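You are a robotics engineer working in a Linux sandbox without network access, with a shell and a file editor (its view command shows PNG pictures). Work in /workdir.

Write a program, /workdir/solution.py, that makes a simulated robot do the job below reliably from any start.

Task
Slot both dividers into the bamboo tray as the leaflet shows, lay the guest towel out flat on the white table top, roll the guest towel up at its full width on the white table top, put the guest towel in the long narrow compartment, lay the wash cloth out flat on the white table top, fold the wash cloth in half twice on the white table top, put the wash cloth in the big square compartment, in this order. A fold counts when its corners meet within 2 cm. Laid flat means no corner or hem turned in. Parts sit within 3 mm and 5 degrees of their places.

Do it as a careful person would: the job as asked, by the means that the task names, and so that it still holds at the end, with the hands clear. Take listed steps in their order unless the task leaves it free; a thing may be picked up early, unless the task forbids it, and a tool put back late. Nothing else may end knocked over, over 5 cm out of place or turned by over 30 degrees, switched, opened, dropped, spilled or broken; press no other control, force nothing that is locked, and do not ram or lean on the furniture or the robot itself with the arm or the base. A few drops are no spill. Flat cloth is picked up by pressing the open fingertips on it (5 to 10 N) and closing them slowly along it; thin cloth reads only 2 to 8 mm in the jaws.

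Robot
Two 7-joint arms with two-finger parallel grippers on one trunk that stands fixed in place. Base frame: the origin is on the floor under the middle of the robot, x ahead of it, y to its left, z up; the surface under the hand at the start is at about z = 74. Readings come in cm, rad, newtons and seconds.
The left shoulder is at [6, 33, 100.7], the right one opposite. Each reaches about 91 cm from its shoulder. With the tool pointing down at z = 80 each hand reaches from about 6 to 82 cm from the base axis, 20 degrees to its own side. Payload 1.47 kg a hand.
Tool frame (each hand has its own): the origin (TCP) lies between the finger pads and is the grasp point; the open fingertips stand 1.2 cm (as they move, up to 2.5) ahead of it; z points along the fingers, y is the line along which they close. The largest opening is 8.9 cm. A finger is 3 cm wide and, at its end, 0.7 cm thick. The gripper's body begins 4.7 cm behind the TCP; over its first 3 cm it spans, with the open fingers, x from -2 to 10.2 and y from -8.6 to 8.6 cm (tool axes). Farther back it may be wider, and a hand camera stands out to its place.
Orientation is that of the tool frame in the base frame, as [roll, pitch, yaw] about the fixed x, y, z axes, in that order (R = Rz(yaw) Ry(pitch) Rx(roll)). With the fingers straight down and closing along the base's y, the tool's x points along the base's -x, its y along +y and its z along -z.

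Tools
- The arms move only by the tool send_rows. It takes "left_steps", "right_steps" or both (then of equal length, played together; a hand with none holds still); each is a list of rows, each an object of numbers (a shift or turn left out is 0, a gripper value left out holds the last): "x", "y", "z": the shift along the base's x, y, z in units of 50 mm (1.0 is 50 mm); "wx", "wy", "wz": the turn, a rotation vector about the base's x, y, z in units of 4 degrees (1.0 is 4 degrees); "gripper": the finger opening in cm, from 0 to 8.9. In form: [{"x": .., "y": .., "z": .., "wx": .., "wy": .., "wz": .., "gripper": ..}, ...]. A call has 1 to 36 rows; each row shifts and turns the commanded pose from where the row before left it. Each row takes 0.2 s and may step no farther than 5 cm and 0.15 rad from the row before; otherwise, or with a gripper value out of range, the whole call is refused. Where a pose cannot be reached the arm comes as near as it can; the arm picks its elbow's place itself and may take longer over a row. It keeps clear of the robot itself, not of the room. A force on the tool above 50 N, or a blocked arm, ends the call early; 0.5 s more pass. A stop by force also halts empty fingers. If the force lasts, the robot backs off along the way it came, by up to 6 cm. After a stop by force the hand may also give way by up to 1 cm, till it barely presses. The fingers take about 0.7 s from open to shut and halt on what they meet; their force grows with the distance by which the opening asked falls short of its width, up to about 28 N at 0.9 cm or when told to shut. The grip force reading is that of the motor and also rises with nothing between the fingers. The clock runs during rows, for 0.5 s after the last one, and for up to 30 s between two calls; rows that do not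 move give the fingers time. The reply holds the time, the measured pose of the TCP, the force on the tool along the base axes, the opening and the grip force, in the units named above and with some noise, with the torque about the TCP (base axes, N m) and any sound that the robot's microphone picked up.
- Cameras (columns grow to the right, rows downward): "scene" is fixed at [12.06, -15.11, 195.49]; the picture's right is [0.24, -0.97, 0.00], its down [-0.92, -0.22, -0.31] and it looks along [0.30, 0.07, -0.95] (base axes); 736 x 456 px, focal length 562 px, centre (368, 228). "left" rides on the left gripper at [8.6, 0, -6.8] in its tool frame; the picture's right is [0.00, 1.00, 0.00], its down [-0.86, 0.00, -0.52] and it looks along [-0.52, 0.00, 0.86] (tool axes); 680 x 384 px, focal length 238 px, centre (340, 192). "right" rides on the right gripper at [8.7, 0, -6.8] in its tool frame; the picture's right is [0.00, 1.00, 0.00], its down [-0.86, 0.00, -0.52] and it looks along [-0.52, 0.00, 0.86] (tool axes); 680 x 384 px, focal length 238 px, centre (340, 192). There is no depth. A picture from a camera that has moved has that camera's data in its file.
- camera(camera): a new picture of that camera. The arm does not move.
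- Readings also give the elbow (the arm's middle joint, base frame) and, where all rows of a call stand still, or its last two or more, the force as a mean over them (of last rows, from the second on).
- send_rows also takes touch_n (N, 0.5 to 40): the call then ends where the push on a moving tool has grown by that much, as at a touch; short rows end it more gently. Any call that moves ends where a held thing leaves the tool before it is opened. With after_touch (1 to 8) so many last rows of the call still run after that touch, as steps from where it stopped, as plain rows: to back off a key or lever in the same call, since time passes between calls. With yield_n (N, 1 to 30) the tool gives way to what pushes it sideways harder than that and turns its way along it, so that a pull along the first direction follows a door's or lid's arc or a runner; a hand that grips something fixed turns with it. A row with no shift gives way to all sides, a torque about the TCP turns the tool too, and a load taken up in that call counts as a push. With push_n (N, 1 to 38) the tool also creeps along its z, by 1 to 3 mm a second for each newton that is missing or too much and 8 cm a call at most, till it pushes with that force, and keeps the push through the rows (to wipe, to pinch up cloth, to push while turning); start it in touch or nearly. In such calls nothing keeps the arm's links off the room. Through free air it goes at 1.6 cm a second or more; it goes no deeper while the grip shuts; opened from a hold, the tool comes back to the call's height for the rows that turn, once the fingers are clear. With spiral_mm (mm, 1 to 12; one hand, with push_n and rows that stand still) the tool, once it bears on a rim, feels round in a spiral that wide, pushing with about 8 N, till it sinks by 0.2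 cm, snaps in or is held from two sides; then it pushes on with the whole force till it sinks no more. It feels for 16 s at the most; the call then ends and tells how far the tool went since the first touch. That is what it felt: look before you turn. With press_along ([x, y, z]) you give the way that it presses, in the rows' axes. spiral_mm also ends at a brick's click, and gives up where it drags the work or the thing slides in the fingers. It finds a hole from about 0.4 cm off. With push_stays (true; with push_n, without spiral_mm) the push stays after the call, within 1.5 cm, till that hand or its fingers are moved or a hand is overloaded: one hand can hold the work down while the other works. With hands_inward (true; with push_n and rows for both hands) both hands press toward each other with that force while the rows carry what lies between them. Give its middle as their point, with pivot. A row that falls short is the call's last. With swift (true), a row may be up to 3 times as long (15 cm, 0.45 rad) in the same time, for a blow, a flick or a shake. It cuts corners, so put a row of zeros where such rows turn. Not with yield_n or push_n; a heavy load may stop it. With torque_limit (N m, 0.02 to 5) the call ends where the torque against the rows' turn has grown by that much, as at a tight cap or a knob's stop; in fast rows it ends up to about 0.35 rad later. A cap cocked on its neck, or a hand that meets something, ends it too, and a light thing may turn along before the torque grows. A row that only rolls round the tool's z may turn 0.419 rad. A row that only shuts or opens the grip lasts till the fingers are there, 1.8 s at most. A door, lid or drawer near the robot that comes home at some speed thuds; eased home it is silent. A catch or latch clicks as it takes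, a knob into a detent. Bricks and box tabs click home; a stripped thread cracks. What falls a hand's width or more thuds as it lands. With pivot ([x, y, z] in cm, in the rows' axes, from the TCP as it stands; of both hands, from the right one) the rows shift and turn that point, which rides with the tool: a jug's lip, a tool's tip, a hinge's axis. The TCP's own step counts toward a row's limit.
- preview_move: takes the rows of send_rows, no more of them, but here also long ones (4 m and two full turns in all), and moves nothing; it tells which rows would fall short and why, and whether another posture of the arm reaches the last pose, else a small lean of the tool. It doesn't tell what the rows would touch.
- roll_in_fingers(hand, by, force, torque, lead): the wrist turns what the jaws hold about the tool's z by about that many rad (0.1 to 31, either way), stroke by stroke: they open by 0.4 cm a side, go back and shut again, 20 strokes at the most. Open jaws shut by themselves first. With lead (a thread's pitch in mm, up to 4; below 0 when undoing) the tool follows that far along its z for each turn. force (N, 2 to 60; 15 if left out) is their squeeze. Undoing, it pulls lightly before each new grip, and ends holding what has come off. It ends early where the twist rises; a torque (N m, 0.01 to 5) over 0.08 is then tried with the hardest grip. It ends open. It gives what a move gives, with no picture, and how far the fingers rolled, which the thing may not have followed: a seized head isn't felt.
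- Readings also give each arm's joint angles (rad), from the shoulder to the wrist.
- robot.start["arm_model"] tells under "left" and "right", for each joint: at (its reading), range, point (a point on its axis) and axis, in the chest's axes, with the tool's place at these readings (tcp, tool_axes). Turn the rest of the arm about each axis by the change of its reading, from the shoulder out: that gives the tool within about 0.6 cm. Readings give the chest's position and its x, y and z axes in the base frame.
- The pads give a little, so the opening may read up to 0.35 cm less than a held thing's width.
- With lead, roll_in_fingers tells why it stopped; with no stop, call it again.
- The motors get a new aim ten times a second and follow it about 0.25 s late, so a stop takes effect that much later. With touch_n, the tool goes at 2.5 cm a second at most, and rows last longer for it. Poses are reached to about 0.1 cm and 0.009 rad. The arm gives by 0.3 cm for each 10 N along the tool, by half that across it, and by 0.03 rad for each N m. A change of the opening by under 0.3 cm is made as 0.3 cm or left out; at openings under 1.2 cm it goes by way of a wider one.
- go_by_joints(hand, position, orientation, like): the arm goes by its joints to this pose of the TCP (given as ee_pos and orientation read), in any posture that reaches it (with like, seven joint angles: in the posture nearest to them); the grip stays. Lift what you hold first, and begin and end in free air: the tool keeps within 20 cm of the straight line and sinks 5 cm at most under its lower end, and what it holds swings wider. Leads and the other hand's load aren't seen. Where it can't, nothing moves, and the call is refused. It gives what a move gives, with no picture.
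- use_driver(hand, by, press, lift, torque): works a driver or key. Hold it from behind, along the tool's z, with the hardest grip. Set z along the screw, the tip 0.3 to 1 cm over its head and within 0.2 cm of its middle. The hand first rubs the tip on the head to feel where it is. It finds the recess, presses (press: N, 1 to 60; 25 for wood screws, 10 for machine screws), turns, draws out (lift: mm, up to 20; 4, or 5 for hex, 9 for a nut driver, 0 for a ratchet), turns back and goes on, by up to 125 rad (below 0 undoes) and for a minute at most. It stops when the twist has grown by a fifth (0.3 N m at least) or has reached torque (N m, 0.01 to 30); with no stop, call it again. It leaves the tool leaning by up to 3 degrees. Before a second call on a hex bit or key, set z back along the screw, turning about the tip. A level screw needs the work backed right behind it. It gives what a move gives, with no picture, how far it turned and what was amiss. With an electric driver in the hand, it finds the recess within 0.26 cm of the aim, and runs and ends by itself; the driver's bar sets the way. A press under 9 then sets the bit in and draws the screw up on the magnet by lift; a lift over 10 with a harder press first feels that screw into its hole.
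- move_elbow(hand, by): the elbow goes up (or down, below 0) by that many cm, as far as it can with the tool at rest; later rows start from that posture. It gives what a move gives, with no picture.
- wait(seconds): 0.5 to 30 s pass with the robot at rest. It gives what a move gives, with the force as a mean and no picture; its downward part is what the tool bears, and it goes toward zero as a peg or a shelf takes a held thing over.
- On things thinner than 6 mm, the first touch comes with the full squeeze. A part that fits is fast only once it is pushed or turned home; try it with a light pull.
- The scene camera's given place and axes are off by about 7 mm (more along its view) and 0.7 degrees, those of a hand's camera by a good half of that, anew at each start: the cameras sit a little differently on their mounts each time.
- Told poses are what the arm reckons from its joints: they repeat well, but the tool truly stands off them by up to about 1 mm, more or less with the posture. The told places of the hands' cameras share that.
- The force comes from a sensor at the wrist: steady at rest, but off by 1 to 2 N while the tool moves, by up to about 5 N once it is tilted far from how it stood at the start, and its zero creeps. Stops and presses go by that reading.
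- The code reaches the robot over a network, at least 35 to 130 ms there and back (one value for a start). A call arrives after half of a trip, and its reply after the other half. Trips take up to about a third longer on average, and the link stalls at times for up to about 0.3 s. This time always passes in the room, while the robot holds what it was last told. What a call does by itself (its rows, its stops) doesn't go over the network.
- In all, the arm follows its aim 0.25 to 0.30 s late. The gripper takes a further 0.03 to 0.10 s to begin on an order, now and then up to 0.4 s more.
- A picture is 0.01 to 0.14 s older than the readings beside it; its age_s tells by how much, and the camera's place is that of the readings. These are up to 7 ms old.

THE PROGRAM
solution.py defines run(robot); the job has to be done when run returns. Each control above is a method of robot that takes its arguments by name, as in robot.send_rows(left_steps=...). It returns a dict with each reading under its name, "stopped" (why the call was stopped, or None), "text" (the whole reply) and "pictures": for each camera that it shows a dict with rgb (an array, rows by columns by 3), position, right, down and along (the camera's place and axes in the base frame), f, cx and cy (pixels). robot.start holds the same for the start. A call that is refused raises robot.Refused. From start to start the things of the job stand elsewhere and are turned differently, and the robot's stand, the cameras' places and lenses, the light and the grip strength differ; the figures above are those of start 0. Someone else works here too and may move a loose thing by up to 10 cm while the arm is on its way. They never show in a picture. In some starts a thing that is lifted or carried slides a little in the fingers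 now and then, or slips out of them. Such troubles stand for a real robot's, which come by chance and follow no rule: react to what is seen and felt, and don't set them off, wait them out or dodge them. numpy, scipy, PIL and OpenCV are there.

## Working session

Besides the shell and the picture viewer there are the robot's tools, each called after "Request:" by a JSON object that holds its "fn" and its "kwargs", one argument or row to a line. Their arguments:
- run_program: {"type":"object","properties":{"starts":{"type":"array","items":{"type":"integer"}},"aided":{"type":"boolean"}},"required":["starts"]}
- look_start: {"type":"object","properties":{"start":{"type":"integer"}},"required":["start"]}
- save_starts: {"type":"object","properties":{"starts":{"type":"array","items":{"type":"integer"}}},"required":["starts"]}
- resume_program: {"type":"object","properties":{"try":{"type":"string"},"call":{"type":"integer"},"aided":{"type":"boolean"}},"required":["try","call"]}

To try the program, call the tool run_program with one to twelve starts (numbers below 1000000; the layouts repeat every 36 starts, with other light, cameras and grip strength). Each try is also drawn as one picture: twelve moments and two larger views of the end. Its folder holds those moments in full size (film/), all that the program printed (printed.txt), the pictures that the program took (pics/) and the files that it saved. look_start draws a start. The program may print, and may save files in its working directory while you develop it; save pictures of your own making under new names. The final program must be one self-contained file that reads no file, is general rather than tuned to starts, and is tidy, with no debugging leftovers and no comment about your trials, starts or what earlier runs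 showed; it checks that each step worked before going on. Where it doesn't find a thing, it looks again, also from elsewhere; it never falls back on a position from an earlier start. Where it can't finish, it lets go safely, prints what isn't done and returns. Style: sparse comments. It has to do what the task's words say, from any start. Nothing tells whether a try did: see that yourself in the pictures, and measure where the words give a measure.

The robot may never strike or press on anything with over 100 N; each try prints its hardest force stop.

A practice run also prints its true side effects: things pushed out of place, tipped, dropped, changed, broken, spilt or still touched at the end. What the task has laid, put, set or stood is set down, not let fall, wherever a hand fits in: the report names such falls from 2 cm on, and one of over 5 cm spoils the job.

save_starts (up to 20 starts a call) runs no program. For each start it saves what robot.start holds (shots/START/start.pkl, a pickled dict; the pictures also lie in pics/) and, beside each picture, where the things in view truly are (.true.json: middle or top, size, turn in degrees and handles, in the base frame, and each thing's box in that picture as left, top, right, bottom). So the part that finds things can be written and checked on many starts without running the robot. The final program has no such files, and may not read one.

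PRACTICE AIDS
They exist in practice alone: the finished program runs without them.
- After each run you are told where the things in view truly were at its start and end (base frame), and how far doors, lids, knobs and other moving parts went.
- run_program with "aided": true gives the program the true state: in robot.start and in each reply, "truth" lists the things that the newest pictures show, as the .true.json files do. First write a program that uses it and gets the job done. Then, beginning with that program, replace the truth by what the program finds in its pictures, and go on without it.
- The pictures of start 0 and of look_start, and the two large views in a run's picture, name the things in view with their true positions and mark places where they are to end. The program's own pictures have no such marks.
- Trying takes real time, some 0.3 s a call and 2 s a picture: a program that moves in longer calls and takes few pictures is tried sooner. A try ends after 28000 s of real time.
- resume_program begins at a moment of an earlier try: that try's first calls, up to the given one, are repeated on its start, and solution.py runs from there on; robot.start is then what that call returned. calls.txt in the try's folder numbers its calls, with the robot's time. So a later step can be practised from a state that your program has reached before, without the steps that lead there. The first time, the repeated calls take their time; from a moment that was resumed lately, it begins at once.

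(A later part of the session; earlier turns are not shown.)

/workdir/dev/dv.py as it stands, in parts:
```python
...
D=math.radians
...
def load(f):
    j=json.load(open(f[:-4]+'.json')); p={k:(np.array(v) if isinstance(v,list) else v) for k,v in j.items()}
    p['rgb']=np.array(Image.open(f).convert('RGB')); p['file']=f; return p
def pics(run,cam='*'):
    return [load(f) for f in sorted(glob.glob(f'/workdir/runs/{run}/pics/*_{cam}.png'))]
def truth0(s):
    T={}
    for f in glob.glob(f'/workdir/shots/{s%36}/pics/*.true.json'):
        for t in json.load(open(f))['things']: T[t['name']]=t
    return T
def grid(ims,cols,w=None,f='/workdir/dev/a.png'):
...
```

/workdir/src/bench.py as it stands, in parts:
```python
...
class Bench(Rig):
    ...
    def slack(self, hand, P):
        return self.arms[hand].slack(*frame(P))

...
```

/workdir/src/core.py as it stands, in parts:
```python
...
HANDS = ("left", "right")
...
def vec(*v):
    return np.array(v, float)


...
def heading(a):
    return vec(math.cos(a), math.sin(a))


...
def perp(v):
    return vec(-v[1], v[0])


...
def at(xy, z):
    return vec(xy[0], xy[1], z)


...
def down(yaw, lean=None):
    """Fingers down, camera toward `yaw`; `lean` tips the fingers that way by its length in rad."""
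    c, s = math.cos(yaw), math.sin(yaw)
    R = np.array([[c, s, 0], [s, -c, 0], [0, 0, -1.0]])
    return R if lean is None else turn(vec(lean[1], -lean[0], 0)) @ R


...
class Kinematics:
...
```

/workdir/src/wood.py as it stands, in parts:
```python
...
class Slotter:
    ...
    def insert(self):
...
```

View /workdir/dev/a.png

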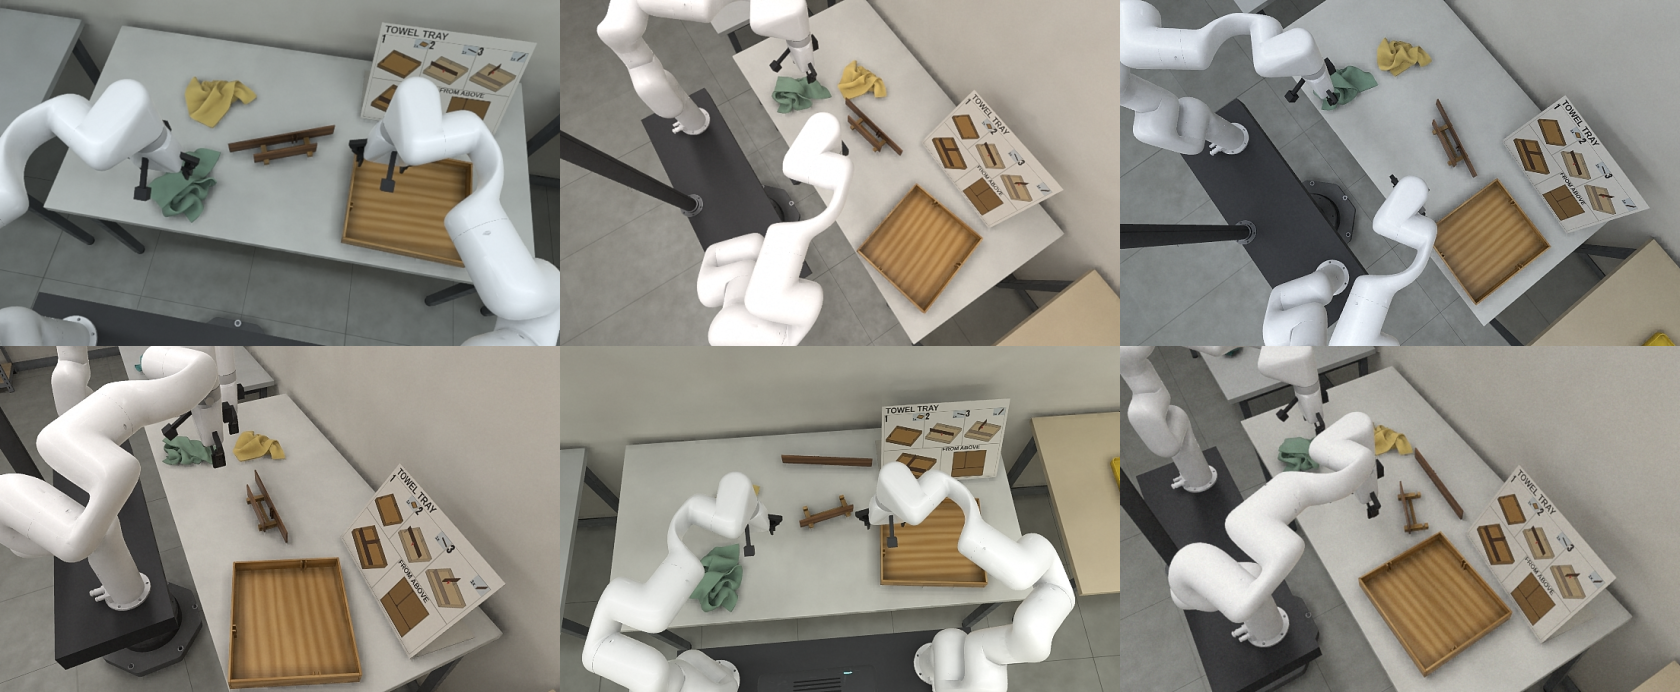

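```bash
cd /workdir; cat > /tmp/t.py <<'E'
import sys; sys.path.insert(0,'/workdir/dev')
from dv import *
S=pickle.load(open('/workdir/shots/0/start.pkl','rb'))
arms={h:Kinematics(S['arm_model'][h],np.array(S['chest position'])) for h in HANDS}
print(arms['right'].arm,arms['right'].along,arms['right'].aside)
def need(h,tip,th,lu):
    u=heading(th); v=perp(u); s=1 if h=='left' else -1
    for lv in np.arange(0,1.2,.02):
        R=down(th+s*math.pi/2,u*lu-s*v*lv)
        if arms[h].slack(tip-R[:,2]*2.5,R)>0.5: return lv
    return 9
for s in range(36):
    T=truth0(s); t=T['white table top']['top']; near=t[0]-34; left=t[1]+69
    r=T.get('divider rack')
    if not r: continue
    c=np.array(r['centre'][:2]); a=D(r['yaw'])
    K=np.array([c+heading(a)*i*7.55+perp(heading(a))*j*4 for i in(-1,1) for j in(-1,1)])
    out=[]
    for th in (0,D(10),D(-10)):
        u=heading(th); v=perp(u)
        hem=max(near+2,33)+13.5*abs(math.sin(th))
        y=(( K@v).max()+2.5+13.5-hem*v[0])/v[1]
        o=vec(hem,y)
        res=[need(h,at(o+u*d+v*sg*8,75.7),th,-D(l)) for d,l in((12,42),(12,30)) for h,sg in(('right',-1),)]+[need('left',at(o+u*12+v*8,75.7),th,-D(42))]
        out.append(f'y{y:4.0f} '+' '.join(f'{x:.2f}' for x in res))
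    print(s,f'near {near:.0f}',' | '.join(out))
E
python3 /tmp/t.py
```

```text
64.87930287056291 24.684092394072795 7.599900175717956
0 near 30 y  17 0.04 0.00 0.00 | y  14 0.38 0.00 0.00 | y  22 0.02 0.00 0.00
1 near 40 y  13 0.48 0.10 0.00 | y   9 9.00 0.54 0.00 | y  18 0.36 0.12 9.00
2 near 30 y   9 0.00 0.00 0.00 | y   5 0.02 0.00 0.00 | y  13 0.00 0.00 0.00
3 near 35 y  16 0.20 0.00 0.00 | y   9 0.64 0.04 0.00 | y  23 0.22 0.02 0.00
4 near 35 y  13 0.10 0.00 0.00 | y   8 0.54 0.00 0.00 | y  18 0.08 0.00 0.00
5 near 25 y  15 0.00 0.00 0.00 | y  12 0.30 0.00 0.00 | y  19 0.00 0.00 0.00
6 near 35 y  14 0.12 0.00 0.00 | y   9 0.60 0.02 0.00 | y  19 0.12 0.00 0.00
8 near 30 y  21 0.14 0.00 0.00 | y  17 0.54 0.12 0.00 | y  25 0.10 0.00 0.00
9 near 40 y   4 0.18 0.00 0.00 | y  -0 9.00 0.04 0.00 | y   9 0.14 0.00 9.00
10 near 30 y  11 0.00 0.00 0.00 | y   6 0.06 0.00 0.00 | y  17 0.00 0.00 0.00
11 near 40 y  13 0.44 0.08 0.00 | y   8 9.00 0.50 0.00 | y  17 0.34 0.10 9.00
12 near 30 y  13 0.00 0.00 0.00 | y   9 0.18 0.00 0.00 | y  18 0.00 0.00 0.00
13 near 25 y   5 0.00 0.00 0.00 | y   2 0.00 0.00 0.00 | y   8 0.00 0.00 0.00
14 near 25 y  11 0.00 0.00 0.00 | y   7 0.06 0.00 0.00 | y  17 0.00 0.00 0.00
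15 near 30 y  23 0.22 0.00 0.00 | y  16 0.50 0.08 0.00 | y  30 0.26 0.10 0.00
16 near 25 y   7 0.00 0.00 0.00 | y   5 0.00 0.00 0.00 | y  10 0.00 0.00 0.00
17 near 25 y  21 0.16 0.00 0.00 | y  16 0.52 0.10 0.00 | y  26 0.12 0.00 0.00
18 near 40 y  14 0.50 0.14 0.00 | y  10 9.00 0.56 0.00 | y  20 0.40 0.16 9.00
20 near 25 y  15 0.00 0.00 0.00 | y  12 0.30 0.00 0.00 | y  19 0.00 0.00 0.00
21 near 25 y  15 0.00 0.00 0.00 | y  12 0.30 0.00 0.00 | y  19 0.00 0.00 0.00
22 near 30 y   5 0.00 0.00 0.00 | y   0 0.00 0.00 0.00 | y  10 0.00 0.00 0.00
23 near 30 y  19 0.08 0.00 0.00 | y  15 0.44 0.02 0.00 | y  24 0.08 0.00 0.00
24 near 25 y  17 0.04 0.00 0.00 | y  12 0.32 0.00 0.00 | y  23 0.06 0.00 0.00
25 near 30 y   9 0.00 0.00 0.00 | y   4 0.00 0.00 0.00 | y  14 0.00 0.00 0.00
26 near 35 y  23 0.46 0.18 0.00 | y  18 9.00 0.44 0.00 | y  29 0.40 0.20 0.00
27 near 30 y  19 0.08 0.00 0.00 | y  14 0.40 0.00 0.00 | y  25 0.10 0.00 0.00
29 near 35 y   8 0.00 0.00 0.00 | y   4 0.38 0.00 0.00 | y  13 0.00 0.00 0.00
30 near 30 y  23 0.24 0.00 0.00 | y  19 0.64 0.20 0.00 | y  28 0.20 0.02 0.00
31 near 35 y  10 0.02 0.00 0.00 | y   5 0.40 0.00 0.00 | y  16 0.04 0.00 0.00
32 near 30 y  17 0.02 0.00 0.00 | y  12 0.30 0.00 0.00 | y  23 0.06 0.00 0.00
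33 near 25 y  12 0.00 0.00 0.00 | y   7 0.10 0.00 0.00 | y  18 0.00 0.00 0.00
34 near 30 y  11 0.00 0.00 0.00 | y   5 0.00 0.00 0.00 | y  18 0.00 0.00 0.00
35 near 30 y  19 0.10 0.00 0.00 | y  15 0.44 0.02 0.00 | y  24 0.08 0.00 0.00
```

```bash
cd /workdir; ls runs/029_start76 runs/029_start76/pics; cat runs/029_start76/log.txt | cut -c1-200; python3 - <<'E'
import sys; sys.path.insert(0,'/workdir/dev')
from dv import *
P=pics('029_start76','left')
grid([p['rgb'] for p in P[-3:]]+[np.array(Image.open(f)) for f in sorted(glob.glob('/workdir/runs/029_start76/v0*.png'))[1:4]],3,520)
E
```

```text
runs/029_start76:
calls.txt
film
film.png
log.txt
pics
printed.txt
solution.py
v01.pkl
v01.png
v02.pkl
v02.png
v03.pkl
v03.png
v04.pkl
v04.png

runs/029_start76/pics:
143_right.json
143_right.png
147_left.json
147_left.png
151_left.json
151_left.png
154_left.json
154_left.png
164_left.json
164_left.png
167_left.json
167_left.png
186_left.json
186_left.png
203_left.json
203_left.png
206_left.json
206_left.png
[4 179s] find_lane -> None (33.8, 55.3, 38.3, np.float64(3.1999999999990933))
[10 185s] look 1 wash cloth area 247 0.32 (22.07, 17.85)
[12 190s] STOP {'touch_n': 3} stopped in row 2 (left hand): the force on the tool changed by as much as was asked; the commanded pose now li (array([75.14, 11.89, 77.98]), array([ 0.4, -0.3,  2.5]))
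[21 210s] look 2 guest towel area 299 0.28 (25.76, 17.66)
[23 219s] STOP {'touch_n': 3} stopped in row 2 (left hand): the force on the tool changed by as much as was asked; the commanded pose now li (array([47.2 , 30.16, 77.45]), array([0. , 0.8, 1.7]))
[24 221s] STOP {'touch_n': 3} stopped in row 2 (right hand): the force on the tool changed by as much as was asked; the commanded pose now l (array([60.34, 13.65, 76.56]), array([-0.8,  0.4,  2.2]))
[26 227s] take True [('-', 0.68), ('2@0.4', 0.33)]
[28 233s] STOP {'touch_n': 3} stopped in row 3 (left hand): the force on the tool changed by as much as was asked; the commanded pose now li (array([ 52.28,  33.28, 114.55]), array([ 0.3, -2.5, -0.3])
[28 233s] pull_taut -> 23.94 ((), [0.55, 0.33])
[31 245s] lay -> None ((23.944563995268663, np.True_), [4.95, 5.0])
[37 257s] look 3 guest towel area 923 0.86 (39.13, 27.41)
[39 266s] STOP {'touch_n': 3} stopped in row 2 (left hand): the force on the tool changed by as much as was asked; the commanded pose now li (array([34.85, 26.92, 76.5 ]), array([ 0.3, -0.6,  1.8]))
[40 268s] STOP {'touch_n': 3} stopped in row 2 (right hand): the force on the tool changed by as much as was asked; the commanded pose now l (array([39.55,  5.26, 76.5 ]), array([-0.8, -0.3,  1.6]))
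[42 274s] take True [('3@1.3', 0.47), ('2@0.8', 0.75)]
[44 279s] STOP {'touch_n': 3} stopped in row 2 (left hand): the force on the tool changed by as much as was asked; the commanded pose now li (array([ 52.31,  32.67, 114.39]), array([ 0.5, -1.7, -0.1])
[44 279s] pull_taut -> 22.53 ((), [0.47, 0.75])
[47 292s] lay -> None ((22.53276447658568, False), [4.95, 5.0])
[54 305s] look 4 guest towel area 1059 0.98 (38.95, 27.78)
```

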